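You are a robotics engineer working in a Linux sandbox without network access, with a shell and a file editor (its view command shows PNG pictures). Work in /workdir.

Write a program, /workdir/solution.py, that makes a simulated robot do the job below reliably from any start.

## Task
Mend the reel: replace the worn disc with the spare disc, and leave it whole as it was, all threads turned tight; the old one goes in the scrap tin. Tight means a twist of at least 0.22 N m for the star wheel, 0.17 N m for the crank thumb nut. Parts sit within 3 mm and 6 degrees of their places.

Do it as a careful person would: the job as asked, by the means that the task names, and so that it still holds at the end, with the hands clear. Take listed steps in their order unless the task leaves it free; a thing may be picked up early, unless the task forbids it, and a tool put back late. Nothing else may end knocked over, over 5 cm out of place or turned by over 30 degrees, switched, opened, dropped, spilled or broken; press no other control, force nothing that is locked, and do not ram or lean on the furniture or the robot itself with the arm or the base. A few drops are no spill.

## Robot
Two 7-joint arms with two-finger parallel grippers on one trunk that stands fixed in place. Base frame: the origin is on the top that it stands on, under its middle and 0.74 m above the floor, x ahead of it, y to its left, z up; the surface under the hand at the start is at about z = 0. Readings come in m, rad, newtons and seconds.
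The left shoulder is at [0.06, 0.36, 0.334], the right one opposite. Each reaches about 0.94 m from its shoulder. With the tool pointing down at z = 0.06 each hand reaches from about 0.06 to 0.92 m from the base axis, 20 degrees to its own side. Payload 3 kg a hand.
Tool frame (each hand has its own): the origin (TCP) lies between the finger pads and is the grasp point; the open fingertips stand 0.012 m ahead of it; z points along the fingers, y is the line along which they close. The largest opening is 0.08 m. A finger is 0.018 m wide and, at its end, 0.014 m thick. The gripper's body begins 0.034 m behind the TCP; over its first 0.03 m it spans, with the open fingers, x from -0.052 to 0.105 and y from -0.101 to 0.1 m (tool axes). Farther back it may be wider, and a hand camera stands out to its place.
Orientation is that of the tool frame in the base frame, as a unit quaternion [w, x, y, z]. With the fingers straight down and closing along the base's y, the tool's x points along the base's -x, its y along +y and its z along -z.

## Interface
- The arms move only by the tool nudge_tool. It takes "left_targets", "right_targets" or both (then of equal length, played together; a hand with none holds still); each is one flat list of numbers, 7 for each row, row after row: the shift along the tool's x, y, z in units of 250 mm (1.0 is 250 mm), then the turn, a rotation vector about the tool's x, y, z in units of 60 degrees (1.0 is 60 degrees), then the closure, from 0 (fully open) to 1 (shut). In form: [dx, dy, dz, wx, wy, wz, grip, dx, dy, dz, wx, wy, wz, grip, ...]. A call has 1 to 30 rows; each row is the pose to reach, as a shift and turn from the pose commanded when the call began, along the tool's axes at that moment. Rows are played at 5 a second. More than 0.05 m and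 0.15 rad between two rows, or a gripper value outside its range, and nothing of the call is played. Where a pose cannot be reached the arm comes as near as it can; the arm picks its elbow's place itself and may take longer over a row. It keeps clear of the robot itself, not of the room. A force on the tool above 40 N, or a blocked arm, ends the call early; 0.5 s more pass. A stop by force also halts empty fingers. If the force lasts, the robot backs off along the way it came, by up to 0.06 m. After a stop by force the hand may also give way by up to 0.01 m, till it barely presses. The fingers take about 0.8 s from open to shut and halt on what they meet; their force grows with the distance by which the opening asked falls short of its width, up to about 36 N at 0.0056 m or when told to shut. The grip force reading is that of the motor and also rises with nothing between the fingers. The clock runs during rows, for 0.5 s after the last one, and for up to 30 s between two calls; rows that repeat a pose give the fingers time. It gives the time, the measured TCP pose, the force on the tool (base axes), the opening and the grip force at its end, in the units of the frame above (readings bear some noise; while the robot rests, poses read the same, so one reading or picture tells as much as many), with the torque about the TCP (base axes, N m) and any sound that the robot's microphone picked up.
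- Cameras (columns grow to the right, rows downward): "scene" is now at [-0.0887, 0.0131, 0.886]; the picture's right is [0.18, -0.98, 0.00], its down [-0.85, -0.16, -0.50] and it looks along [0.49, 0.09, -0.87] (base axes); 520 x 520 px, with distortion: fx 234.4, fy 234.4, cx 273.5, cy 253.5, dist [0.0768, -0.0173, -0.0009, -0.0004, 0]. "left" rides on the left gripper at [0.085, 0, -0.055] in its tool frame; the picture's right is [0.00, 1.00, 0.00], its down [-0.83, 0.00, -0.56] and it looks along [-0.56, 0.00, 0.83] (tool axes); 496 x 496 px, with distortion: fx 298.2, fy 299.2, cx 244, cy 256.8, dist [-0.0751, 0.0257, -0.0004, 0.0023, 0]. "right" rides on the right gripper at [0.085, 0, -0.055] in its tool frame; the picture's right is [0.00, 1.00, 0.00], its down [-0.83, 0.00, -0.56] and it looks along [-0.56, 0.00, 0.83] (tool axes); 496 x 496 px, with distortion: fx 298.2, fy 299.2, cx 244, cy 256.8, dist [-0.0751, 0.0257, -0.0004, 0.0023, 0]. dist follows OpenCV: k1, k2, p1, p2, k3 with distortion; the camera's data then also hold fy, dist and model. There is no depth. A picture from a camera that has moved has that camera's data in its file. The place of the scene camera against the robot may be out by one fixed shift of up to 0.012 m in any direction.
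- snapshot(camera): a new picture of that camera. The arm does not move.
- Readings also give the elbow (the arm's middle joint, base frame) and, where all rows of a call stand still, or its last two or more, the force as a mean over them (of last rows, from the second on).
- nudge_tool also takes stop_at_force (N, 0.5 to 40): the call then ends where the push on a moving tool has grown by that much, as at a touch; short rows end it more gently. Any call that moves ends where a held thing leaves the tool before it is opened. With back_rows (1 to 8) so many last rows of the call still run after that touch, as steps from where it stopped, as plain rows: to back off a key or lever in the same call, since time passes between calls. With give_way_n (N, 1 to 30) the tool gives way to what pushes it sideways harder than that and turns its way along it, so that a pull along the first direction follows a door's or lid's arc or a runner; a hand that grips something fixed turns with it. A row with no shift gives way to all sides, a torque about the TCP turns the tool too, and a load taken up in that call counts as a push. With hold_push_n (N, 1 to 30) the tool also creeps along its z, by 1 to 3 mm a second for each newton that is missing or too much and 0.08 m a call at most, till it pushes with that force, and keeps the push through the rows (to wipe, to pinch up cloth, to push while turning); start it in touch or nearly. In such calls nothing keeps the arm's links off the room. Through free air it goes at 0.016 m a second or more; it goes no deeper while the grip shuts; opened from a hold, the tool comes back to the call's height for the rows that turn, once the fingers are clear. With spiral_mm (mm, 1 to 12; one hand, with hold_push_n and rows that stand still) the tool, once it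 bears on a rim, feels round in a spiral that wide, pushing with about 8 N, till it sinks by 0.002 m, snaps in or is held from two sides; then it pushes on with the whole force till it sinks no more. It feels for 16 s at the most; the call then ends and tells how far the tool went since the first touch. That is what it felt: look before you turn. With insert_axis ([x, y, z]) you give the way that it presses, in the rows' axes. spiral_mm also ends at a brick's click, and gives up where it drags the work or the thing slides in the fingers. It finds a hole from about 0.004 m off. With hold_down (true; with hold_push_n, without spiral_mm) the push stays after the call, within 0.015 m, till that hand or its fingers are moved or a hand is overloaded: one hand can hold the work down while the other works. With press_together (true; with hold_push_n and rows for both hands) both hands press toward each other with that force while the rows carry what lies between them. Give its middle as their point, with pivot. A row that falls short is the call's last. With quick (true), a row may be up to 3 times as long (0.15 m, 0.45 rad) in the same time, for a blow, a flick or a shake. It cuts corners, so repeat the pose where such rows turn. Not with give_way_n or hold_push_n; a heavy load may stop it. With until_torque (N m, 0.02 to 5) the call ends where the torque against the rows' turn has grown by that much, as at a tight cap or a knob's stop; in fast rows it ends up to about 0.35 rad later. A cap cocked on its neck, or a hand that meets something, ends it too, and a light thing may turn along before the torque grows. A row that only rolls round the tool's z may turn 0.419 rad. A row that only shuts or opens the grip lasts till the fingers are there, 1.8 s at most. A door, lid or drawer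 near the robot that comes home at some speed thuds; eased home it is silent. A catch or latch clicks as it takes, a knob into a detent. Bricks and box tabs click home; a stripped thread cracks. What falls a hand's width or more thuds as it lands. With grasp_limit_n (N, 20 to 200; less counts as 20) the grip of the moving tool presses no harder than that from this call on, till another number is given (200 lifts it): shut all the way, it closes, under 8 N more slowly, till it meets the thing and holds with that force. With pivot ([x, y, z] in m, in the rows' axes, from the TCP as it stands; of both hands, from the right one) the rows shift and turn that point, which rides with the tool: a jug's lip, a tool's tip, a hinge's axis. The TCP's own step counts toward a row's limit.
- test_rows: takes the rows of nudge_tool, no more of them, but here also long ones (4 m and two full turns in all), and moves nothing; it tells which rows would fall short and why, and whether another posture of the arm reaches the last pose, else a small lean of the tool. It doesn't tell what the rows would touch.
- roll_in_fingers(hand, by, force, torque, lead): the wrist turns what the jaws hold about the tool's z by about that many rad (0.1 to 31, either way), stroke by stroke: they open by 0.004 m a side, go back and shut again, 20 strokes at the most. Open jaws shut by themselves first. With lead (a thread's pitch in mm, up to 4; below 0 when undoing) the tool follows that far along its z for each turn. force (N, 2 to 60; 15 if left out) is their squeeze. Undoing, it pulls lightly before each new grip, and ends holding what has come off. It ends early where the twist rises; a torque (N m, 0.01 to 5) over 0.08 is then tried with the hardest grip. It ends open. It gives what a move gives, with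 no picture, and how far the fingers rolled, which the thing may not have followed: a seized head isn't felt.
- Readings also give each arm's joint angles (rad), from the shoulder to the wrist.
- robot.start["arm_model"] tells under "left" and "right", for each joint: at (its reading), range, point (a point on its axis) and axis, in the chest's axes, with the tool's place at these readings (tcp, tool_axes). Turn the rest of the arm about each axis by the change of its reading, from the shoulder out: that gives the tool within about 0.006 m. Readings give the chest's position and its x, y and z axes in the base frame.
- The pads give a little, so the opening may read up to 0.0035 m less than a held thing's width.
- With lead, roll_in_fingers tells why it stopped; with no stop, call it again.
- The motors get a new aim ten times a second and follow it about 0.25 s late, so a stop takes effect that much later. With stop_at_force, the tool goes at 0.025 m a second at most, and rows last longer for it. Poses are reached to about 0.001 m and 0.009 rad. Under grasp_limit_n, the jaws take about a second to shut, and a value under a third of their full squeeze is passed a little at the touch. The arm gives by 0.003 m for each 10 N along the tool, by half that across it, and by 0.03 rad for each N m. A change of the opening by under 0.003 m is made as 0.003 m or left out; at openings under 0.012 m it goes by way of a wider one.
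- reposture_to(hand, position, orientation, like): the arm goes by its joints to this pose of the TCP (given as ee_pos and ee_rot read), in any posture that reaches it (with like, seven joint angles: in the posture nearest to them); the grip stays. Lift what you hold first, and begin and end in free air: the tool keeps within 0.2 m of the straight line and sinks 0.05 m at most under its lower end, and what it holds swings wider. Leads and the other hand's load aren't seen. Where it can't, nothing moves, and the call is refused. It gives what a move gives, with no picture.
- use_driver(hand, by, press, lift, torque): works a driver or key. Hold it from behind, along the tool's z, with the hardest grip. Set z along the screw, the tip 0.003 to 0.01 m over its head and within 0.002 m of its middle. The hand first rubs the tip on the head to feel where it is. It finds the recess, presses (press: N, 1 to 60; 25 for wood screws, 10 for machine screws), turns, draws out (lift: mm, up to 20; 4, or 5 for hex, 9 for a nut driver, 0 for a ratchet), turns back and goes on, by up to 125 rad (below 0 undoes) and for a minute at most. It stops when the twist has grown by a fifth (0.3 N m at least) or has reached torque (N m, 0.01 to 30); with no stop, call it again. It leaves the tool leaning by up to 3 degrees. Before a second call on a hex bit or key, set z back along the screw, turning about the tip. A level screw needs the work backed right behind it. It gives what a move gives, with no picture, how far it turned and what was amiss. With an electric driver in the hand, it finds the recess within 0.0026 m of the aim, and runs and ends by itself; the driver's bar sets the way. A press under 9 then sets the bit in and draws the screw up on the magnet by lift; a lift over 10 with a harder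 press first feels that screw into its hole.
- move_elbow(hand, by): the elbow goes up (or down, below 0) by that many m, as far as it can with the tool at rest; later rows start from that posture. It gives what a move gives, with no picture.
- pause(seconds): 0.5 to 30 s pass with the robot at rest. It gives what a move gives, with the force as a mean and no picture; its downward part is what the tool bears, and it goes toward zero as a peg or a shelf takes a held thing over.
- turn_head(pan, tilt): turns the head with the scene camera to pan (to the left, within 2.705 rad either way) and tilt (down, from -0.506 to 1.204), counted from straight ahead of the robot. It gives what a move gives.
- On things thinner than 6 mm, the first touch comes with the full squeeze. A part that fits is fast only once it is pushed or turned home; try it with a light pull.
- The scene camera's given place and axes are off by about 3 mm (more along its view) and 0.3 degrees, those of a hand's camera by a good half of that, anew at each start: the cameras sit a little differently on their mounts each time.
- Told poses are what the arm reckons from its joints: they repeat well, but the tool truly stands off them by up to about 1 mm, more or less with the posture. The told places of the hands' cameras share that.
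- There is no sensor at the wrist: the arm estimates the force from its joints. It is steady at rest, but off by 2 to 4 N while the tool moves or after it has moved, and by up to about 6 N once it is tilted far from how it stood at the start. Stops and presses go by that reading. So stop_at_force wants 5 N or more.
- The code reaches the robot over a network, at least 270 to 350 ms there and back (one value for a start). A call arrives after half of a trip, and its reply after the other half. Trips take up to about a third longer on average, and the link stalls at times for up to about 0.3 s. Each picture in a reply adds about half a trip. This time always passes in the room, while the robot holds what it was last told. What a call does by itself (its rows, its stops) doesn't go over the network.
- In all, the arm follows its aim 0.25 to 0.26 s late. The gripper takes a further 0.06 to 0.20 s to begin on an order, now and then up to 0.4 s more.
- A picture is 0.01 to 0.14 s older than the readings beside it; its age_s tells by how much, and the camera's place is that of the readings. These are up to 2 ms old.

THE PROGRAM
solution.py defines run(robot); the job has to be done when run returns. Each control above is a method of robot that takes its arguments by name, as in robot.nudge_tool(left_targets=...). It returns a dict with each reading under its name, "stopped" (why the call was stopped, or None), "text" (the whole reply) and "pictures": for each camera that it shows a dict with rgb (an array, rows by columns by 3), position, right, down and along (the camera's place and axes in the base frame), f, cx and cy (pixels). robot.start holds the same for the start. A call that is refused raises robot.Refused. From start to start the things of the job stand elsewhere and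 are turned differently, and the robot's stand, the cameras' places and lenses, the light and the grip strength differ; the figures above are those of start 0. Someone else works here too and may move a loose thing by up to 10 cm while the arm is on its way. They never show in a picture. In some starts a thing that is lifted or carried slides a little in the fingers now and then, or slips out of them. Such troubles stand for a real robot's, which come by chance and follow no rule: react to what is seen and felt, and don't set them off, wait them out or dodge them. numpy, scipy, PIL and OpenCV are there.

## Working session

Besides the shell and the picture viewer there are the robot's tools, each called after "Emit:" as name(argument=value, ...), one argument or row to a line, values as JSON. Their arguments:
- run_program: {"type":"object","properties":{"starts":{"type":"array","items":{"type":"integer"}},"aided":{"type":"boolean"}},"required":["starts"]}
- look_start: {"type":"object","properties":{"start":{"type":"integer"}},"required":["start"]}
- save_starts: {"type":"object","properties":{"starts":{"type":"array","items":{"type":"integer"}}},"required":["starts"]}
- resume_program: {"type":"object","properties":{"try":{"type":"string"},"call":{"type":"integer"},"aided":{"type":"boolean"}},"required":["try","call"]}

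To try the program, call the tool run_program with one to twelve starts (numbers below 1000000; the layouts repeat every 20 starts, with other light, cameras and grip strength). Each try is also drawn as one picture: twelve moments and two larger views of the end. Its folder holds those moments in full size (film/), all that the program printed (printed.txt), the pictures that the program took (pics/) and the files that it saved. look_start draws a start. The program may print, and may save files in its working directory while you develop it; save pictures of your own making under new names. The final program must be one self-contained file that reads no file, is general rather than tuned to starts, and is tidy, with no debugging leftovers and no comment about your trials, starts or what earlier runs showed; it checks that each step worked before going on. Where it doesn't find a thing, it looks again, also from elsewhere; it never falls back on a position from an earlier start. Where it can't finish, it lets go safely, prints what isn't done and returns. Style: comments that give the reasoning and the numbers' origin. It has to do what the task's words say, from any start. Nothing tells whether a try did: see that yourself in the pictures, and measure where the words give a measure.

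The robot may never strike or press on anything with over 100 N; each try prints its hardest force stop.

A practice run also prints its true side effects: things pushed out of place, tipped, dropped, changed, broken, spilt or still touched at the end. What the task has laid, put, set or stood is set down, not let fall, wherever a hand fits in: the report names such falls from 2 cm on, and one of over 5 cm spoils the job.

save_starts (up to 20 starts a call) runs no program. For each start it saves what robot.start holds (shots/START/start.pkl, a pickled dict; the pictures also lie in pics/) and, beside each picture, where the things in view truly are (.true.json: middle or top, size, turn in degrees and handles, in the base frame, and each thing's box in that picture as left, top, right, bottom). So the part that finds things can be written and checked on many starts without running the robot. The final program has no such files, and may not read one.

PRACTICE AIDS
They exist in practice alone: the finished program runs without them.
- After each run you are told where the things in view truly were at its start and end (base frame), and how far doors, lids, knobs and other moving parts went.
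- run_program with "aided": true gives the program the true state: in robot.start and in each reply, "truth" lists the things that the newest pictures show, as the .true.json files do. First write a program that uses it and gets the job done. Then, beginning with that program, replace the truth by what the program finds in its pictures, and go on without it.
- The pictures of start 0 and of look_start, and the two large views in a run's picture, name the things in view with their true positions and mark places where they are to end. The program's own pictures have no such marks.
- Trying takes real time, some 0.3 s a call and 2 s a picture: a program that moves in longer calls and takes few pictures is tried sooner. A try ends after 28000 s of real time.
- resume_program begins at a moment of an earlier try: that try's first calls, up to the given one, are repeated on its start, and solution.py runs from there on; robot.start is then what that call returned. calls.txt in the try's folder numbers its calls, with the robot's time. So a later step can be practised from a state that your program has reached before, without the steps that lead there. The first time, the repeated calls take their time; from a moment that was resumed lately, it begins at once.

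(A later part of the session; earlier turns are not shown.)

```bash
cd /workdir && ls && wc -l src/* && cat src/a_head.py src/b_arm.py
```

```text
data
dev
pics
runs
shots
solution.py
src
src_031
src_033
start0
tab.py
  173 src/a_head.py
  173 src/b_arm.py
  243 src/c_room.py
  314 src/d_see.py
  674 src/e_job.py
 1577 total
"""Mend the trolling reel: swap the worn drag disc for the spare and build the reel up again.

The stack on the shaft is, from the top: thumb nut, crank, star wheel, sleeve, cover, pressure
plate, worn disc. The right hand takes these off one by one and stands them on the bench, lays the
worn disc in the tin, and puts the spare disc and the others back in reverse order.

Lengths are in m and angles in degrees, except in the outline models, which are drawn in mm.
"""
from collections import Counter
from copy import copy
from dataclasses import dataclass
from itertools import islice, tee
from operator import itemgetter

import cv2
import numpy as np
from scipy.spatial.transform import Rotation

MM = 0.001
UP = np.array([0.0, 0.0, 1.0])


class Trouble(Exception):
    """A step did not work; the text says which."""


class Lost(Trouble):
    """The part in the hand has left the fingers, or is stuck where they must leave it."""


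def spin(angle):
    """Rotation about the vertical, counter-clockwise from above."""
    return Rotation.from_euler('z', angle, degrees=True).as_matrix()


def wrap(angle, period=360.0):
    return (angle + period / 2) % period - period / 2


def bearing(v):
    return float(np.degrees(np.arctan2(v[1], v[0])))


def hand_axes(heading, tilt=0.0):
    """Tool axes with the camera on the side `heading`, the fingers leaning `tilt` that way."""
    lean = Rotation.from_euler('y', tilt, degrees=True).as_matrix()
    return spin(heading) @ np.diag([1.0, -1.0, -1.0]) @ lean


def heading_of(axes):
    return bearing(axes[:, 1]) + 90.0


def tilt_of(axes):
    return float(np.degrees(np.arcsin(axes[2, 0])))


def circle(x, y, radius, count=24):
    a = np.arange(count) * 2 * np.pi / count
    return np.c_[x + radius * np.cos(a), y + radius * np.sin(a)]


def box(x0, x1, y0, y1):
    return np.array([[x0, y0], [x1, y0], [x1, y1], [x0, y1]], float)


# ---------------------------------------------------------------------------------------------
# The things. Sizes and heights are measured on the reel; its frame has the origin on the bench
# under the shaft, x toward the crank's knob and y toward the black foot.

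STUD_TOP = 0.176    # tip of the shaft
HOVER = 0.34        # travel height: the leaflet's 0.265, the load, and 0.05 that a swing may sink
TIN_FLOOR = 0.004
TIN_OPENING = 0.054
CAMERA = np.array([0.085, 0.0, -0.055])   # in tool axes
CAMERA_TILT = 34.0  # the lean at which it looks straight down
ANY_HEADING = range(0, 360, 30)
# The palm would meet the tip of the shaft before upright fingers reach the lowest four parts.
# Leaning this much it passes the shaft by 20 mm and still clears the bench.
LEAN = 45.0
OTHER_LEANS = (0, 15, 30, -12)      # for tight places on the bench
BACK_LEAN = -25.0   # the other way round, this leaves the camera 11 mm over the bench


@dataclass(frozen=True, eq=False)
class Thing:
    name: str
    solids: list            # (footprint in mm, top in mm), for keeping clear of it
    seat: float = 0.0       # height of its underside on the reel
    width: float = 0.0      # what the jaws read on it
    opening: float = 0.0    # jaws while passing it
    hold: float = 0.0       # height of the pads' middle over its underside
    tilt: float = 0.0       # lean of the hand that fits it
    aside: float = 0.0      # its axis lies this far along the jaws' line from their middle
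    period: float = 0.0     # it looks the same after this turn; 0 for round things
    twist: float = 0.0      # its direction less the hand's heading when gripped
    upright: object = None  # if this is a part that lies on its side: the part as it should stand

    @property
    def radius(self):
        return max(np.linalg.norm(outline, axis=1).max() for outline, _ in self.solids) * MM

    def grip_period(self, tilt):
        """The turn from one grip to the next. Just to move a thing, the hand may face either way."""
        return self.period if tilt == self.tilt else self.period / 2

    def anchor(self, tilt):
        """Middle of the underside, in tool axes, when well gripped. The pads' middle is 3 mm
        ahead of the TCP."""
        return np.array([0.0, self.aside, 3 * MM]) + hand_axes(0, tilt).T @ (-self.hold * UP)


def round_solid(radius, top):
    return [(circle(0, 0, radius), top)]


# Upright pads reach 9 mm below their middle and leaning ones 12.8 mm, so each `hold` leaves 1 to
# 3 mm to whatever the part rests on.
NUT = Thing('thumb nut', round_solid(13, 16), 0.169, 0.024, 0.033, 0.012)
CRANK = Thing('crank', [(box(-41, 66, -11, 11), 23), (circle(55, 0, 11), 38)],
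              0.161, 0.022, 0.036, 0.0105, period=360)
# One pad takes an arm's tip (28 mm out) and the other sits in the notch opposite (18 mm out).
# That grip locks by its shape, whereas a grip on two tips slides off under torque.
STAR = Thing('star wheel', round_solid(29, 11), 0.149, 0.045, 0.076, 0.0105,
             aside=-4.4 * MM, period=72, twist=-90)
SLEEVE = Thing('sleeve', round_solid(9, 16), 0.133, 0.017, 0.032, 0.012)
COVER = Thing('cover', round_solid(28, 36), 0.097, 0.055, 0.070, 0.015, LEAN)
PLATE = Thing('pressure plate', round_solid(23, 16), 0.105, 0.045, 0.060, 0.0138, LEAN)
WORN = Thing('worn disc', round_solid(23, 9), 0.096, 0.045, 0.060, 0.0138, LEAN)
SPARE = Thing('spare disc', round_solid(23, 9), 0.096, 0.045, 0.060, 0.0138, LEAN)
STACK = (NUT, CRANK, STAR, SLEEVE, COVER, PLATE, WORN)
REBUILD = (SPARE, PLATE, COVER, SLEEVE, STAR, CRANK, NUT)
SMALL = (NUT, SLEEVE)


@dataclass(frozen=True)
class Thread:
    start: float    # height of the part's underside where the thread takes it
    length: float   # turn from there to the seat; both threads are right-handed
    sweep: float    # turn of one stroke
    tight: float    # twist that the task asks for, N m


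# Round the nut the fingers have 36 degrees either way between the crank's knob and counterweight.
# The star's stroke is three of its five arms, so that every grip is the same.
THREADS = {NUT: Thread(0.174, 1915, 72, 0.17), STAR: Thread(0.157, 2170, 216, 0.22)}

REEL = Thing('reel', [(box(-75, 75, -45, 117), 14), (circle(0, 18, 54), 89),
                      (box(-45, 45, 60, 100), 92), (circle(0, 0, 26), 96), (circle(0, 0, 6), 176)],
             period=360)
TIN = Thing('scrap tin', [(box(x0, x1, y0, y1), 28) for x0, x1, y0, y1 in (
    (-55, 55, -45, -42), (-55, 55, 42, 45), (-55, -52, -45, 45), (52, 55, -45, 45))], period=180)
# The leaflet is an A3 sheet that leans back on a prop: 193 mm deep, its top edge 265 mm high.
LEAFLET = Thing('leaflet', [(box(-212, 212, y, 98), min(268, 2 * (y + 108))) for y in range(-98, 36, 7)],
                period=360)


@dataclass
class Place:
    """Where a thing is: the middle of its underside, and its direction."""
    at: np.ndarray
    yaw: float = 0.0


@dataclass
class Held:
    """What the hand carries: its underside in tool axes, its direction against the heading."""
    part: Thing
    anchor: np.ndarray
    twist: float
    tilt: float


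# ---------------------------------------------------------------------------------------------
# Moving the arm

class Arm:
    """One arm. Rows count from the pose last commanded, which the robot does not tell, and under
    load that is not the measured one; so it is kept here, as `p` and `axes`."""

    def __init__(self, robot, side):
        self.robot, self.side, self.reply = robot, side, robot.start
        self.p, self.axes = self.measured()
        self.grip = 0.0
        model = robot.start['arm_model'][side]
        chest = np.array(robot.start['chest position'])
        self.rest = np.array(model['at'])
        self.limits = np.array(model['range'])
        self.joints = np.array(model['point']) + chest
        self.hinges = np.array(model['axis']) / np.linalg.norm(model['axis'], axis=1)[:, None]
        self.rest_tcp = np.array(model['tcp']) + chest
        self.rest_axes = Rotation.from_matrix(np.array(model['tool_axes']).T).as_matrix()

    def read(self, name):
        return self.reply[f'{self.side}_{name}']

    def measured(self):
        w, x, y, z = self.read('ee_rot')
        return np.array(self.read('ee_pos')), Rotation.from_quat([x, y, z, w]).as_matrix()

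    def catch_up(self):
        """After a stop, the robot goes on from the measured pose."""
        self.p, self.axes = self.measured()
        if 'left the tool' in (self.reply['stopped'] or ''):
            raise Lost('a part slipped out of the fingers')

    def forward(self, angles):
        """TCP, tool axes, and a point on and the direction of each joint's axis."""
        turn, shift, points, hinges = np.eye(3), np.zeros(3), [], []
        for joint, hinge, angle in zip(self.joints, self.hinges, angles - self.rest):
            points.append(turn @ joint + shift)
            hinges.append(turn @ hinge)
            step = cv2.Rodrigues(hinges[-1] * angle)[0]
            turn, shift = step @ turn, step @ (shift - points[-1]) + points[-1]
        return turn @ self.rest_tcp + shift, turn @ self.rest_axes, np.array(points), np.array(hinges)

    def easy_heading(self, p):
        """The heading at which the last joint is in the middle of its range."""
        return bearing(p - self.joints[0]) + 225.0

    def winding(self, p, axes):
        """The heading, counted such that a turn from one to another keeps the last joint in range."""
        return self.easy_heading(p) + wrap(heading_of(axes) - self.easy_heading(p))

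    def posture(self, p, axes, angles=None):
        """Elbow-up joint angles for a pose, 0.15 rad inside their limits; None if there are none."""
        low, high = self.limits[:, 0] + 0.15, self.limits[:, 1] - 0.15
        if angles is None:
            roll = self.limits[6].mean() - np.radians(wrap(heading_of(axes) - self.easy_heading(p)))
            angles = np.array([np.radians(bearing(p - self.joints[0])), 0.1, 0, 2.1, 0, 1.0, roll])
        for step in range(40):
            tcp, now, points, hinges = self.forward(angles)
            miss = np.r_[p - tcp, 0.3 * cv2.Rodrigues(axes @ now.T)[0].ravel()]
            jacobian = np.r_[np.cross(hinges, tcp - points).T, 0.3 * hinges.T]
            inverse = jacobian.T @ np.linalg.inv(jacobian @ jacobian.T + 1e-4 * np.eye(6))
            change = inverse @ miss
            if step < 28:
                # The spare freedom keeps the elbow over the arm and the joints off their limits.
                wish = 0.5 * (np.maximum(0, low + 0.3 - angles) - np.maximum(0, angles - high + 0.3))
                wish[2] -= 0.3 * angles[2]
                change += wish - inverse @ jacobian @ wish
            angles = np.clip(angles + change * min(1, 0.4 / (np.abs(change).max() + 1e-9)), low, high)
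        # Nothing is known of the room beside the robot, so the arm stays within its stand's width.
        inside = points[:, 1].min() > self.joints[0, 1] - 0.09
        return angles if inside and np.linalg.norm(miss) < 0.5 * MM else None

    def rows(self, poses):
        return [float(v) for p, axes, grip in poses for v in np.r_[
            self.axes.T @ (p - self.p) / 0.25,
            Rotation.from_matrix(self.axes.T @ axes).as_rotvec() / (np.pi / 3), grip]]

    def play(self, poses, **options):
        """Go through (TCP, axes, grip) poses; False if one of the options ended that early."""
        for first in range(0, len(poses), 30):
            batch = poses[first:first + 30]
            self.reply = self.robot.nudge_tool(**{f'{self.side}_targets': self.rows(batch)}, **options)
            goal, axes, self.grip = batch[-1]
            stop = self.reply['stopped']
            if not stop:
                self.p, self.axes = goal, axes
                if np.linalg.norm(self.measured()[0] - goal) > 0.008:
                    self.catch_up()
                    raise Trouble('the arm fell short of a pose')
                continue
            if "row's line" in stop:
                way = (goal - self.p) / (np.linalg.norm(goal - self.p) + 1e-9)
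                self.p = self.p + way * (way @ (self.measured()[0] - self.p))
            else:
                self.catch_up()
            if not options or 'limit' in stop or 'blocked' in stop:
                raise Trouble(f'the arm was {stop}')
            return False
        return True

    def line(self, p, step):
        count = max(1, int(np.ceil(np.linalg.norm(p - self.p) / step)))
        return [(self.p + (p - self.p) * i / count, self.axes, self.grip) for i in range(1, count + 1)]

    def move(self, p):
        """Straight through free air. The arm lags by a row, so the last one is given twice."""
        poses = self.line(p, 0.04)
        self.play(poses + poses[-1:])

    def steer(self, p, axes):
        """A short move with a turn about the vertical."""
        turn = wrap(heading_of(axes) - heading_of(self.axes))
        count = int(max(abs(turn) / 8, np.linalg.norm(p - self.p) / 0.04)) + 1
        poses = [(self.p + (p - self.p) * i / count, spin(turn * i / count) @ self.axes, self.grip)
                 for i in range(1, count + 1)]
        self.play(poses + poses[-1:])

    def feel(self, z, force=5.0):
        """Straight up or down to height z; False if something was met on the way."""
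        return self.play(self.line(np.r_[self.p[:2], z], 4 * MM), stop_at_force=force)

    def spiral(self, way):
        """Feel round on a ledge, pushing lightly up or down, till the held part gets past it."""
        self.reply = self.robot.nudge_tool(
            **{f'{self.side}_targets': self.rows([(self.p, self.axes, self.grip)] * 2)},
            hold_push_n=6, spiral_mm=3, insert_axis=(self.axes.T @ way).tolist())
        self.catch_up()

    def rise(self, z):
        if self.p[2] < z - MM:
            self.move(np.r_[self.p[:2], z])

    def jaws(self, opening):
        self.play([(self.p, self.axes, 1 - opening / 0.08)])
        return self.read('opening')

    def swing(self, p, axes, angles, halvings=2):
        """To a pose by the joints. This also ends any drift of the elbow and of the kept pose. Where
        the robot refuses a wide swing, the same way is gone in shorter legs."""
        x, y, z, w = Rotation.from_matrix(axes).as_quat().tolist()
        try:
            self.reply = self.robot.reposture_to(
                hand=self.side, position=p.tolist(), orientation=[w, x, y, z], like=angles.tolist())
        except self.robot.Refused:
            half = (self.read('joint angles') + angles) / 2
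            return (halvings > 0 and self.swing(*self.forward(half)[:2], half, halvings - 1)
                    and self.swing(p, axes, angles, halvings - 1))
        if self.reply['stopped'] or np.linalg.norm(self.measured()[0] - p) > 0.005:
            self.catch_up()
            return False
        self.p, self.axes = p, axes
        return True

    def can_follow(self, poses):
        """Whether these poses are clear of the robot's own body and limits; it tests 30 at most."""
        rows = self.rows(poses[:-1:len(poses) // 30 + 1] + poses[-1:])
        return 'every row is in reach' in self.robot.test_rows(**{f'{self.side}_targets': rows})['text']

    def roll(self, angle):
        """Round the tool's own upright axis, where rows may be 24 degrees."""
        count = int(np.ceil(abs(angle) / 23))
        return [(self.p, spin(angle * i / count) @ self.axes, self.grip) for i in range(1, count + 1)]

    def orbit(self, centre, angle, climb):
        """Round an upright thread through `centre`; rows that also shift may turn 8.6 degrees."""
        poses = []
        for a in np.linspace(0, angle, int(np.ceil(abs(angle) / 8)) + 1)[1:]:
            p = centre + spin(a) @ (self.p - centre) + UP * climb * a / angle
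            poses.append((p, spin(a) @ self.axes, self.grip))
        return poses
```

```bash
cd /workdir && cat src/c_room.py
```

```text
# ---------------------------------------------------------------------------------------------
# Keeping clear of things

def block(xs, ys, zs, step):
    """Points on the faces of a box given in mm."""
    grid = np.stack(np.meshgrid(*[np.linspace(a, b, int(np.ceil((b - a) / step)) + 1)
                                  for a, b in (xs, ys, zs)]), -1).reshape(-1, 3)
    return grid[((grid == grid.min(0)) | (grid == grid.max(0))).any(1)] * MM


# The gripper's body in tool axes, from its data sheet and from pictures of it: palm, motor
# housing, box, camera with its bracket, and wrist.
BODY = np.vstack([block((-21, 21), (-102, 102), (-64, -34), 10),
                  block((-33, 33), (-102, 102), (-105, -64), 14),
                  block((-53, -28), (-35, 35), (-86, -47), 10),
                  block((74, 114), (-24, 24), (-86, -49), 10),
                  block((30, 80), (-24, 24), (-90, -68), 12),
                  block((-46, 46), (-46, 46), (-200, -105), 16)])


def hand_points(opening):
    """The hand in tool axes. A finger is 14 mm thick at the pad and stands 26 mm out higher up."""
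    finger = []
    for z in np.arange(12, -37, -4.0):
        out = np.interp(-z, [4, 25], [14.5, 26])
        finger += [(x, y, z) for x in (-9.5, -3, 3, 9.5) for y in np.linspace(0, out, 5)]
    finger = np.array(finger) * MM + [0, opening / 2, 0]
    return np.vstack([finger, finger * [1, -1, 1], BODY])


def footprints(thing, place):
    return [(outline * MM @ spin(place.yaw)[:2, :2].T + place.at[:2], place.at[2] + top * MM)
            for outline, top in thing.solids]


class HeightMap:
    """The height of whatever stands on the bench, grown by a margin. The hand comes down from
    above, so a pose that is over the map has a clear way to it as well."""
    CELL, CORNER, SIZE = 2 * MM, np.array([-0.3, -0.8]), 800
    # The robot's post and the feet of its two arms, with the left arm's shoulder.
    ROBOT = [(circle(0, 0, 0.06), 1.0), (circle(0.06, 0.36, 0.14), 0.45), (circle(0.06, -0.36, 0.12), 0.2)]

    def __init__(self, places, margin):
        self.top = np.full((self.SIZE, self.SIZE), -1.0, np.float32)
        solids = self.ROBOT + [s for thing, place in places.items() for s in footprints(thing, place)]
        for outline, top in sorted(solids, key=lambda solid: solid[1]):
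            cv2.fillPoly(self.top, [self.cells(outline)], float(top + margin / 2))
        across = 2 * round(margin / self.CELL) + 1
        self.top = cv2.dilate(self.top, cv2.getStructuringElement(cv2.MORPH_ELLIPSE, (across, across)))

    def cells(self, points):
        return np.clip(np.rint((points[..., :2] - self.CORNER) / self.CELL), 0, self.SIZE - 1).astype(np.int32)

    def depths(self, points):
        """How far each point is under the map."""
        cells = self.cells(points)
        return self.top[cells[:, 1], cells[:, 0]] - points[:, 2]

    def clears(self, points):
        return self.depths(points).max() < 0

    def room(self, spots):
        """Distance from each spot to the nearest thing."""
        cells = self.cells(spots)
        away = cv2.distanceTransform((self.top < 0).astype(np.uint8), cv2.DIST_L2, 5)
        return away[cells[:, 1], cells[:, 0]] * self.CELL


def arm_points(arm, angles):
    """The underside of the wrist and the forearm, as balls of 65 mm radius. The forearm reaches
    the wrist from one side, 70 mm along the sixth joint's axis."""
    _, _, joints, hinges = arm.forward(angles)
    forearm = joints[4] + np.array([(0, 0.07), (-0.06, 0.06), (-0.12, 0.05), (-0.18, 0.03)]) @ hinges[4:6]
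    balls = np.vstack([forearm, np.linspace(joints[4], joints[6], 4)])
    shell = np.vstack([np.c_[circle(0, 0, r, 12), np.full(12, -np.sqrt(0.065 ** 2 - r ** 2))]
                       for r in (0.0, 0.035, 0.055, 0.065)])
    return (balls[:, None] + shell).reshape(-1, 3)


@dataclass
class Approach:
    """A hand pose, the point above it from where the hand comes down, and the joint angles there."""
    p: np.ndarray
    axes: np.ndarray
    above: np.ndarray
    angles: np.ndarray
    ease: float     # rad to the nearest joint limit, less if the hand cannot start from high up


def easiest(ways):
    return sorted(filter(None, ways), key=lambda way: -way.ease)


class Bench:
    """What stands where, and where that leaves room for the hand."""

    def __init__(self, arm):
        self.arm, self.places = arm, {}
        self.crank_yaw = None   # as it was found, and is to be left
        self.troubled = []      # approaches that came to nothing

    def on_reel(self, part):
        """Whether a part is on the shaft."""
        place = self.places.get(part)
        return bool(place and place.at[2] > 0.09 and np.linalg.norm((place.at - self.places[REEL].at)[:2]) < 0.005)

    def in_tin(self, part):
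        place, tin = self.places.get(part), self.places.get(TIN)
        return bool(place and tin and (np.abs((place.at - tin.at) @ spin(tin.yaw)) < [0.045, 0.035, 0.01]).all())

    def heights(self, margin, but=None):
        return HeightMap({t: place for t, place in self.places.items() if t is not but}, margin)

    def approach(self, heights, at, heading, tilt, anchor, opening):
        """The pose that brings the tool's point `anchor` to `at`, if the hand can come down to it."""
        axes = hand_axes(heading, tilt)
        p = at - axes @ anchor
        if not heights.clears(p + hand_points(opening) @ axes.T):
            return None
        low = self.arm.posture(p, axes)
        if low is None or not heights.clears(arm_points(self.arm, low)):
            return None
        # Near its own foot the arm cannot lift the hand far without throwing the elbow back.
        for z in (HOVER, 0.28, 0.22, 0.16):
            above = np.r_[p[:2], max(p[2], z)]
            high = self.arm.posture(above, axes, low)
            if high is not None:
                play = np.abs(np.array([low, high])[:, :, None] - self.arm.limits).min()
                return Approach(p, axes, above, high, play - (HOVER - z))
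        return None

    def clear_swing(self, start, end):
        """Whether the hand, with 15 mm more for a load, passes over everything between two postures.
        It may start within the margin, if it leaves that for good, at once or at least steadily."""
        heights, hand, inside = self.heights(0.02), hand_points(0.08), []
        for angles in np.linspace(start, end, 25):
            p, axes = self.arm.forward(angles)[:2]
            points = np.vstack([p + hand @ axes.T - 0.015 * UP, arm_points(self.arm, angles)])
            inside.append((heights.depths(points) > 0).sum())
        clear = [not count for count in inside]
        return clear == sorted(clear) and (clear[3] or clear[-1] and max(inside) == inside[0])

    def low_road(self, way, load):
        """Poses that take the hand and a load (points in tool axes) straight to above a pose, no
        higher than the things in between demand. None if the arm cannot follow there."""
        arm, heights = self.arm, self.heights(0.016)
        start, end = (np.r_[p[:2], arm.winding(p, axes), tilt_of(axes)]
                      for p, axes in ((arm.p, arm.axes), (way.p, way.axes)))
        shift, turn = np.linalg.norm((end - start).reshape(2, 2), axis=1)
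        road = [(np.array([x, y, 0]), hand_axes(heading, tilt))
                for x, y, heading, tilt in np.linspace(start, end, int(max(shift / 0.02, turn / 8)) + 2)]
        # 45 mm is over any loose thing, wherever it may have been moved.
        clouds = [p + np.vstack([hand_points(arm.read('opening')), load]) @ axes.T for p, axes in road]
        needed = np.array([max(heights.depths(cloud).max() + 6 * MM, 0.045 - cloud[:, 2].min()) for cloud in clouds])
        needed[0] = max(needed[0], arm.p[2])
        poses, angles = [], np.array(arm.read('joint angles'))
        for row, (p, axes) in enumerate(road):
            # The arm cuts corners, so each height is kept a row longer; then 40 mm a row.
            p = p + UP * (needed - 0.04 * np.maximum(0, np.abs(np.arange(len(road)) - row) - 1)).max()
            angles = arm.posture(p, axes, angles)
            if angles is None or not heights.clears(arm_points(arm, angles)):
                return None
            poses.append((p, axes, arm.grip))
        return poses

    def twist(self, part):
        """The crank is held with the camera on the knob's side, where it sees its direction best,
        unless the wrist then lacks the 40 degrees either way that the nut needs."""
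        if part is CRANK and abs(wrap(self.crank_yaw - self.arm.easy_heading(self.places[REEL].at))) > 115:
            return 180.0
        return part.twist

    def at_reel(self, part, anchor, headings):
        """Ways to hold a part at its seat. The grips are laid out to fit the reel and its stack."""
        heights = HeightMap({t: place for t, place in self.places.items() if t is LEAFLET}, 0.02)
        at = self.places[REEL].at + part.seat * UP
        return easiest(self.approach(heights, at, heading, part.tilt, anchor, part.opening)
                       for heading in headings)

    def grips(self, part, tilt):
        """Ways to take a part from the bench, first those that leave a wide berth."""
        place = self.places[part]
        headings = place.yaw - self.twist(part) + np.arange(0, 360, part.grip_period(tilt) or 10)
        for margin, ease in ((0.016, 0.4), (0.005, 0.0)):
            heights = self.heights(margin, but=part)
            ways = easiest(self.approach(heights, place.at, heading, tilt, part.anchor(tilt), part.opening)
                           for heading in headings)
            yield from (way for way in ways if way.ease > ease)

    def spots(self, heights, radius):
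        """Free spots, the best first: close to other things so as to save room, but away from the
        tin and the spare disc, round which the leaning hand needs some 0.17 m."""
        # The robot stands square on the top, so that reaches as far to the sides as its two feet,
        # and as far ahead as anything stands on it.
        ahead = max(outline[:, 0].max() for thing, place in self.places.items()
                    for outline, _ in footprints(thing, place))
        grid = np.mgrid[0.18:min(ahead, 0.8) - radius:0.02, -0.36:0.29:0.02].reshape(2, -1).T
        room = heights.room(grid)
        cost = room + 0.3 * np.linalg.norm(grid - self.places[REEL].at[:2], axis=1) + 0.2 * grid[:, 1]
        for thing in (TIN, SPARE):
            if thing in self.places and not self.on_reel(thing):
                cost += 4 * np.maximum(0, 0.17 - np.linalg.norm(grid - self.places[thing].at[:2], axis=1))
        for way in self.troubled[-2:]:      # something may have been moved there
            cost += np.linalg.norm(grid - way.p[:2], axis=1) < 0.1
        return [np.r_[grid[i], 0.0] for i in np.argsort(cost) if room[i] > radius + 0.02]

    def parkings(self, held, retake):
        """Ways to stand the held part on the bench so that a hand leaning `retake` can get it again."""
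        part = held.part
        for margin, ease in ((0.016, 0.45), (0.007, 0.2)):
            heights = self.heights(margin)

            def ways(spot, headings, tilt, anchor):
                return [way for way in easiest(self.approach(heights, spot, heading, tilt, anchor, part.opening)
                                               for heading in headings) if way.ease > ease]

            for spot in self.spots(heights, min(part.radius + 3 * MM, 0.06 if part is CRANK else 1)):
                headings = range(0, 360, 20)
                if retake != held.tilt:
                    again = ways(spot, headings, retake, part.anchor(retake))
                    if part.period or not again:
                        headings = [heading_of(way.axes) + self.twist(part) - held.twist for way in again]
                yield from ways(spot, headings, held.tilt, held.anchor)[:1]

    def into_tin(self, held):
        """Ways to lay the held disc in the tin. The rim may keep a leaning hand a little above the
        floor; the jaws then open by only 4 mm a side, or they would wedge the tin."""
        tin, heights = self.places[TIN], self.heights(4 * MM)
        for gap, ease in ((0, 0.4), (4, 0.4), (8, 0.4), (0, 0), (4, 0), (8, 0), (12, 0)):
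            ways = easiest(self.approach(heights, tin.at + spin(heading) @ [ahead, 0, TIN_FLOOR + gap * MM],
                                         heading, held.tilt, held.anchor, TIN_OPENING)
                           for heading in tin.yaw + np.arange(0, 360, 10) for ahead in (0, 10 * MM))
            yield from (way for way in ways if way.ease > ease)

    def overlooks(self, at, height):
        """Ways to have the camera look straight down on a point from that height. If there are
        none, it draws back toward a high point in the middle of the arm's reach."""
        heights = self.heights(0.03)
        for eye in np.linspace(np.r_[at[:2], height], (0.45, -0.15, max(height, 0.5)), 7):
            ways = easiest(self.approach(heights, eye, heading, CAMERA_TILT, CAMERA, 0.08) for heading in ANY_HEADING)
            if ways:
                return ways
        return []
```

```bash
cd /workdir && cat src/d_see.py
```

```text
# ---------------------------------------------------------------------------------------------
# Seeing. Steel mirrors whatever is round it and the light changes, so things are found by their
# outlines. Each is drawn as a few convex bodies, given by their corners.

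def level(outline, z):
    return np.c_[outline, np.full(len(outline), z)] * MM


def mark(outline, z):
    """A line on a face; it is drawn a hair above it, so that the face does not hide it."""
    return [level(outline, z + 0.2)]


def prism(outline, bottom, top):
    return [np.vstack([level(outline, bottom), level(outline, top)]), level(outline, top + 0.1)]


def ring(radius, x=0, y=0):
    return circle(x, y, radius, 36)


def turned(profile, x=0, y=0):
    """A body from the lathe, by its (radius, height) pairs."""
    return [np.vstack([level(ring(radius, x, y), z) for radius, z in profile])]


def rounded(x, y, radius):
    return cv2.convexHull(np.vstack([circle(a, b, radius) for a, b in
                                     box(radius - x, x - radius, radius - y, y - radius)]).astype(np.float32))[:, 0]


def mirrored(half):
    return np.array(half + [(x, -y) for x, y in half[::-1] if y], float)


NUT_SHAPE = turned([(11.5, 0), (13, 11.5), (11.5, 14), (7, 16)])
SHAPES = {
    NUT: NUT_SHAPE,
    CRANK: prism(mirrored([(-41, 0), (-34, 9), (-6, 11), (9, 11), (61, 7), (65, 0)]), 0, 8.7)
    + mark(box(-3.5, 3.5, -3.5, 3.5), 8.7)
    + turned([(9.7, 9), (9.7, 18.5), (6, 23)], -31) + mark(ring(6, -31), 23)
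    + turned([(8.5, 9), (10.5, 26), (9.3, 36), (6.5, 39)], 52.8),
    STAR: [body @ spin(a).T for a in range(0, 360, 72)
           for body in prism(mirrored([(8, 5), (26, 3), (27, 1.5)]), 0, 9)]
    + prism(ring(11.5), 0, 11) + mark(ring(5.3), 11),
    SLEEVE: prism(ring(8.5), 0, 16) + mark(ring(5.3), 16),
    COVER: prism(ring(27.5), 0, 25.5) + prism(ring(12.5), 25.5, 36.5) + mark(ring(5.3), 36.5),
    PLATE: prism(ring(22.8), 0, 7.3) + prism(ring(10.3), 7.3, 16) + mark(ring(5.3), 16),
    WORN: prism(ring(22.8), 0, 8.8) + mark(ring(5.5), 8.8),
    SPARE: prism(ring(22.6), 0, 9.2) + mark(ring(5.5), 9.2),
    TIN: mark(rounded(54, 44, 10), 27),
    REEL: mark(box(-74, 74, -44, 116), 12) + prism(box(-42, 42, 75, 97), 12, 81)
    + prism(ring(51, 0, 16), 20, 89) + [body + NUT.seat * UP for body in NUT_SHAPE],
    LEAFLET: [np.vstack([level(box(-210, 210, -96.5, 96.5), 0), level(box(-210, 210, 56, 58), 265)])],
}


def fallen(part, grip, width, side=1, period=360):
    """A part that lies on its side, as a thing of its own. The origin is under the point `grip` on
    the axis of a round stretch, `width` across, and x points to the part's top."""
    axes = np.array([[0, side, 0], [0, 0, side], [1, 0, 0]])
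    shape = [(body - grip) @ axes + width / 2 * UP for body in SHAPES[part] if np.ptp(body[:, 2])]
    footprint = cv2.convexHull(np.vstack(shape)[:, :2].astype(np.float32))[:, 0] / MM
    thing = Thing(f'fallen {part.name}', [(footprint, width / MM)], width=width, opening=width + 0.015,
                  hold=max(width / 2, PLATE.hold), tilt=LEAN, period=period, twist=180, upright=part)
    SHAPES[thing] = shape
    return thing


# The parts that can come to rest on their sides. The crank has two sides and is taken by its knob.
FALLEN_SLEEVE = fallen(SLEEVE, 0.008 * UP, 0.017, period=180)
FALLEN = [FALLEN_SLEEVE, fallen(NUT, 0.008 * UP, 0.025), fallen(COVER, 0.013 * UP, 0.055),
          *(fallen(CRANK, np.array([0.0528, 0, 0.026]), 0.021, side) for side in (1, -1))]
# The sleeve is as long as it is thick; only the gleam along it tells which way it lies.
SHAPES[FALLEN_SLEEVE] += [level(np.array([(-6, y), (6, y)]), 17.2) for y in (-2.5, 2.5)]
# Some things are full of lines, but only their outlines part grey or brass from wood. This is the
# weight that edges in colour get for them against edges in brightness.
BY_COLOUR = {TIN: 1.0, LEAFLET: 0.5, FALLEN_SLEEVE: 0.7}
# A finger in tool axes, counted from its pad's face: the pad, and the shank that leans outward.
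FINGER = [prism(box(-9, 9, 0, 14), -6, 12)[0],
          np.vstack([level(box(-9, 9, 5, 15), -6), level(box(-10, 10, 16, 29), -34)])]
# The four edges of the black pad that the camera sees against something brighter, end to end.
PAD_EDGES = MM * np.array([[(6.67, -0.16, 10.89), (7.75, 9.69, 10.17)], [(7.75, 9.69, 10.17), (8.09, 9.46, -5.32)],
                           [(8.59, 8.07, -5.80), (-8.70, 8.08, -5.75)], [(-8.70, 8.08, -5.75), (-9.19, 0.25, -5.32)]])
# The round things have like outlines, so in a search their colour must fit as well: bounds on how
# much brighter, and how much redder, each is than the wood round it (in logarithms).
COLOURS = {SPARE: ((-0.1, 9), (-0.1, 9)), WORN: ((-9, -0.3), (-0.5, 9)), PLATE: ((-0.3, 9), (-9, -0.15)),
           COVER: ((-9, 9), (-9, -0.45)), NUT: ((-9, -0.4), (-0.55, 9)), SLEEVE: ((-9, 9), (0.1, 9)),
           TIN: ((-9, 9), (-9, -0.25))}
FOUND = 0.25    # an outline scores 0.3 to 0.7 on its thing, and under 0.22 on grain and shadows


def bodies_of(thing, place):
    turn = spin(place.yaw).T
    return [body @ turn + place.at for body in SHAPES[thing]]


def on_both_fingers(points, p, axes, opening):
    return [p + (points + [0, opening / 2, 0]) * [1, side, 1] @ axes.T for side in (-1, 1)]


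def doubled_across(ways):
    """What edge_field holds on edges that run these ways."""
    x, y = ways.T
    return np.c_[y * y - x * x, -2 * x * y].astype(np.float32)


def edge_field(tone, faint):
    """Each edge as its direction doubled, so that dark on bright and bright on dark are alike, and
    scaled to 1 on its crest, so that all count the same if they change by over `faint` a pixel."""
    dx, dy = (np.atleast_3d(cv2.Sobel(tone, cv2.CV_32F, *order)) / 8 for order in ((1, 0), (0, 1)))
    xx, yy, xy = (dx * dx).mean(2), (dy * dy).mean(2), (dx * dy).mean(2)
    return np.dstack([xx - yy, 2 * xy]) / (cv2.dilate(xx + yy, np.ones((5, 5))) + faint ** 2)[..., None]


class View:
    """A picture without its distortion, and the edges in it."""

    def __init__(self, picture, shift=0.0):
        self.eye = np.array(picture['position']) + shift
        self.axes = np.c_[picture['right'], picture['down'], picture['along']]
        self.focus = np.array([picture['f'], picture['fy']])
        self.middle = np.array([picture['cx'], picture['cy']])
        lens = np.r_[np.c_[np.diag(self.focus), self.middle], [[0, 0, 1]]], np.array(picture['dist'], float)
        self.rgb = cv2.undistort(picture['rgb'], *lens)
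        self.open = cv2.erode(cv2.undistort(np.ones(self.rgb.shape[:2], np.uint8), *lens), np.ones((5, 5)),
                              borderValue=0)
        # In logarithms, light and colour cast only add a constant.
        self.tone = np.log(cv2.GaussianBlur(self.rgb.astype(np.float32), (0, 0), 0.9) + 15)
        self.warmth = cv2.GaussianBlur(self.tone[..., 0] - self.tone[..., 2], (0, 0), 0.8)
        self.edges = edge_field(self.tone, 0.025)
        self.warmth_edges = edge_field(self.warmth, 0.03)

    def project(self, points):
        local = (points - self.eye) @ self.axes
        return (local[..., :2] / np.maximum(local[..., 2:], 0.01) * self.focus + self.middle).astype(np.float32)

    def pixel_size(self, point):
        return np.linalg.norm(point - self.eye) / self.focus[0]

    def mask(self, bodies):
        mask = np.zeros_like(self.open)
        for body in bodies:
            if ((body - self.eye) @ self.axes[:, 2]).min() > 0.01:
                cv2.fillConvexPoly(mask, cv2.convexHull(np.rint(self.project(body)).astype(np.int32)), 1)
        return mask

    def without(self, bodies):
        """The same picture with these bodies blanked out."""
        view = copy(self)
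        view.open = self.open * (1 - cv2.dilate(self.mask(bodies), np.ones((5, 5))))
        return view

    def colour(self, bodies):
        """How much brighter and redder the bodies are than their surroundings."""
        inside = self.mask(bodies)
        around = cv2.dilate(inside, np.ones((31, 31))) - cv2.dilate(inside, np.ones((9, 9)))
        return [np.median(image[inside * self.open > 0]) - np.median(image[around * self.open > 0])
                for image in (self.tone.mean(2), self.warmth)]

    def outline(self, bodies, spacing=3.0):
        """Points along the outlines, and their doubled directions in the picture. Seen from above,
        a body hides whatever is within it and not higher."""
        hulls, points, ways, owners = [], [], [], []
        for owner, body in enumerate(bodies):
            pixels = self.project(body)
            order = cv2.convexHull(pixels, returnPoints=False).ravel()
            order = np.r_[order, order[0]]
            sides = np.diff(pixels[order], axis=0)
            lengths = np.linalg.norm(sides, axis=1) + 1e-6
            hulls.append((pixels[order[:-1]], sides / lengths[:, None], body[:, 2].max()))
            run = np.r_[0, np.cumsum(lengths)]
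            stops = np.arange(spacing / 2, run[-1], spacing)
            side = np.searchsorted(run, stops) - 1
            # Equal steps in the picture are equal steps in inverse depth.
            depth = (body[order] - self.eye) @ self.axes[:, 2]
            share = (stops - run[side]) / lengths[side]
            share = share * depth[side] / (share * depth[side] + (1 - share) * depth[side + 1])
            points.append(body[order[side]] + share[:, None] * np.diff(body[order], axis=0)[side])
            ways.append(hulls[-1][1][side])
            owners += [owner] * len(stops)
        points, ways, owners = np.vstack(points), np.vstack(ways), np.array(owners)
        pixels, shown = self.project(points), np.ones(len(points), bool)
        for owner, (corners, sides, top) in enumerate(hulls):
            inward = sides @ [[0, 1], [-1, 0]]
            inside = (pixels @ inward.T - (corners * inward).sum(1)).min(1) > -0.7
            shown &= ~(inside & (points[:, 2] < top + 1e-5) & (owners != owner))
        return points[shown], doubled_across(ways[shown])

    def field(self, thing, blur):
        """The edges to match a thing against, and as a third layer what is in sight."""
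        share = BY_COLOUR.get(thing, 0.0)
        edges = (share * self.warmth_edges + (1 - share) * self.edges) * self.open[..., None]
        field = np.dstack([edges, self.open])
        return cv2.GaussianBlur(field, (0, 0), blur) if blur else field


def sample(image, pixels):
    return cv2.remap(image, pixels, None, cv2.INTER_LINEAR)


def steps(reach, step):
    return np.linspace(-reach, reach, 2 * int(np.ceil(reach / step)) + 1)


def radius_of(thing):
    return np.linalg.norm(np.vstack(SHAPES[thing])[:, :2], axis=1).max()


def agreement(field, pixels, doubled, needed):
    """For each row of pixels, how well the edges there run the right way, from -1 to 1. A scrap of
    an outline fits anywhere, so the score falls off if less than the share `needed` is in sight."""
    found = sample(field, pixels)
    return (found[..., :2] * doubled).sum((1, 2)) / np.maximum(found[..., 2].sum(1), needed * len(doubled))


def best_match(view, field, thing, guess, reach, turn, step, needed):
    """Try a grid of places, `step` apart; the best, with its score."""
    shifts = np.array([(x, y, 0) for x in steps(reach, step) for y in steps(reach, step)])
    best = -1.0, guess
    for yaw in guess.yaw + steps(min(turn, thing.period / 2), np.degrees(1.5 * step / radius_of(thing))):
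        points, doubled = view.outline(bodies_of(thing, Place(guess.at, yaw)))
        scores = agreement(field, view.project(points + shifts[:, None]), doubled, needed)
        if scores.max() > best[0]:
            best = float(scores.max()), Place(guess.at + shifts[scores.argmax()], yaw)
    return best


def match(view, thing, guess, reach, turn, needed=0.35):
    """From coarse to fine, each pass within a step and a half of the one before."""
    for blur in (2.0, 1.0, 0.0):
        step = max(blur, 0.3) * view.pixel_size(guess.at)
        score, guess = best_match(view, view.field(thing, blur), thing, guess, reach, turn, step, needed)
        reach, turn = 1.5 * step, np.degrees(2 * step / radius_of(thing))
    return score, guess


def find(view, thing, guess, reach, turn, least=FOUND):
    """The thing's place within `reach` and `turn` of a guess, or None."""
    score, place = match(view, thing, guess, reach, turn)
    return place if score > least else None


def candidates(view, thing, spots, reach):
    """Search for the whole outline round each of these spots; the best few, as (score, place)."""
    field = view.field(thing, 2.0)
    rough = [best_match(view, field, thing, Place(spot), reach, 180, 2 * view.pixel_size(spot), 0.9)
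             for spot in spots]
    fine = [match(view, thing, place, 3 * view.pixel_size(place.at), 6, 0.9)
            for _, place in sorted(rough, key=itemgetter(0), reverse=True)[:5]]
    return sorted(fine, key=itemgetter(0), reverse=True)


def grid(xs, ys, step, z=0.0):
    return np.array([(x, y, z) for x in np.arange(*xs, step) for y in np.arange(*ys, step)])


def tinted_spots(view, thing):
    """Where the reel or the sleeve may be: under the three patches that are most like the one's blue
    side plate or the other's brass, in colour, width and height."""
    tint, cells, height = {REEL: (-1, 12, 0.089), SLEEVE: (1, 3, 0.012)}[thing]
    spots = grid((0.14, 0.9375), (-0.45, 0.46), 0.005, height).reshape(160, -1, 3)
    pixels = view.project(spots)
    likeness = tint * (sample(view.warmth, pixels) - np.median(view.warmth)) * sample(view.open, pixels)
    likeness = cv2.blur(likeness, (cells, cells))
    for _ in range(3):
        best = spots.reshape(-1, 3)[likeness.argmax()]
        yield best * [1, 1, 0]
        likeness[np.linalg.norm(spots - best, axis=2) < 0.01 * cells] = -1


def likeliest(view, thing, spots, reach, least):
    """The best fit of a thing round these spots, standing or fallen, as (pose, place); or None."""
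    fits = [(score, pose, place) for pose in (thing, *(lying for lying in FALLEN if lying.upright is thing))
            for score, place in candidates(view, pose, spots, reach) if score > least]
    for _, pose, place in sorted(fits, key=itemgetter(0), reverse=True):
        if all(low < value < high for (low, high), value in
               zip(COLOURS.get(thing, ()), view.colour(bodies_of(pose, place)))):
            return pose, place
    return None


def find_anywhere(view, thing):
    """The likeliest place of a thing on the part of the bench that is in the picture, or None."""
    if thing in (REEL, SLEEVE):
        spots, reach = list(tinted_spots(view, thing)), min(thing.radius, 0.04)
    elif thing is LEAFLET:
        spots, reach = grid((0.25, 0.9), (-0.4, 0.45), 0.2), 0.1
    else:   # up to 37 degrees from straight down, where little is hidden
        spots, reach = grid((0.12, 0.97), (-0.42, 0.45), 0.06), 0.03
        spots = spots[np.linalg.norm((spots - view.eye)[:, :2], axis=1) < 0.75 * view.eye[2]]
    # Somewhere in a whole picture a plain outline scores up to 0.37 by chance, an intricate one 0.2.
    # The sleeve's is faint from afar, but little else has its colour.
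    least = {REEL: 0.28, CRANK: 0.28, STAR: 0.28, SLEEVE: 0.22}.get(thing, 0.38)
    fit = likeliest(view, thing, spots, reach, least)
    return fit and fit[1]


def camera_shift(view, p, axes, opening):
    """How the camera sits off its told place, in tool axes, judged by where it sees the pads. It
    may be 5 mm off, and this tells it to 0.3 mm. None if the pads do not stand out."""
    along = np.linspace(0.12, 0.88, 10)[:, None, None]
    edges = np.hstack(on_both_fingers(PAD_EDGES[:, 0] * (1 - along) + PAD_EDGES[:, 1] * along, p, axes, opening))
    ways = view.project(edges[-1]) - view.project(edges[0])
    doubled = np.tile(doubled_across(ways / np.linalg.norm(ways, axis=1)[:, None]), (len(along), 1))
    shift = np.zeros(3)
    for reach, step, blur in ((7, 0.6, 2.0), (1.2, 0.2, 1.0), (0.5, 0.1, 0.0)):
        shifts = shift + np.stack(np.meshgrid(*[steps(reach, step) * MM] * 3), -1).reshape(-1, 3)
        pixels = view.project(edges.reshape(-1, 3) - (shifts @ axes.T)[:, None])
        scores = agreement(view.field(None, blur), pixels, doubled, 1.0)
        shift = shifts[scores.argmax()]
    return shift if scores.max() > 0.45 else None
```

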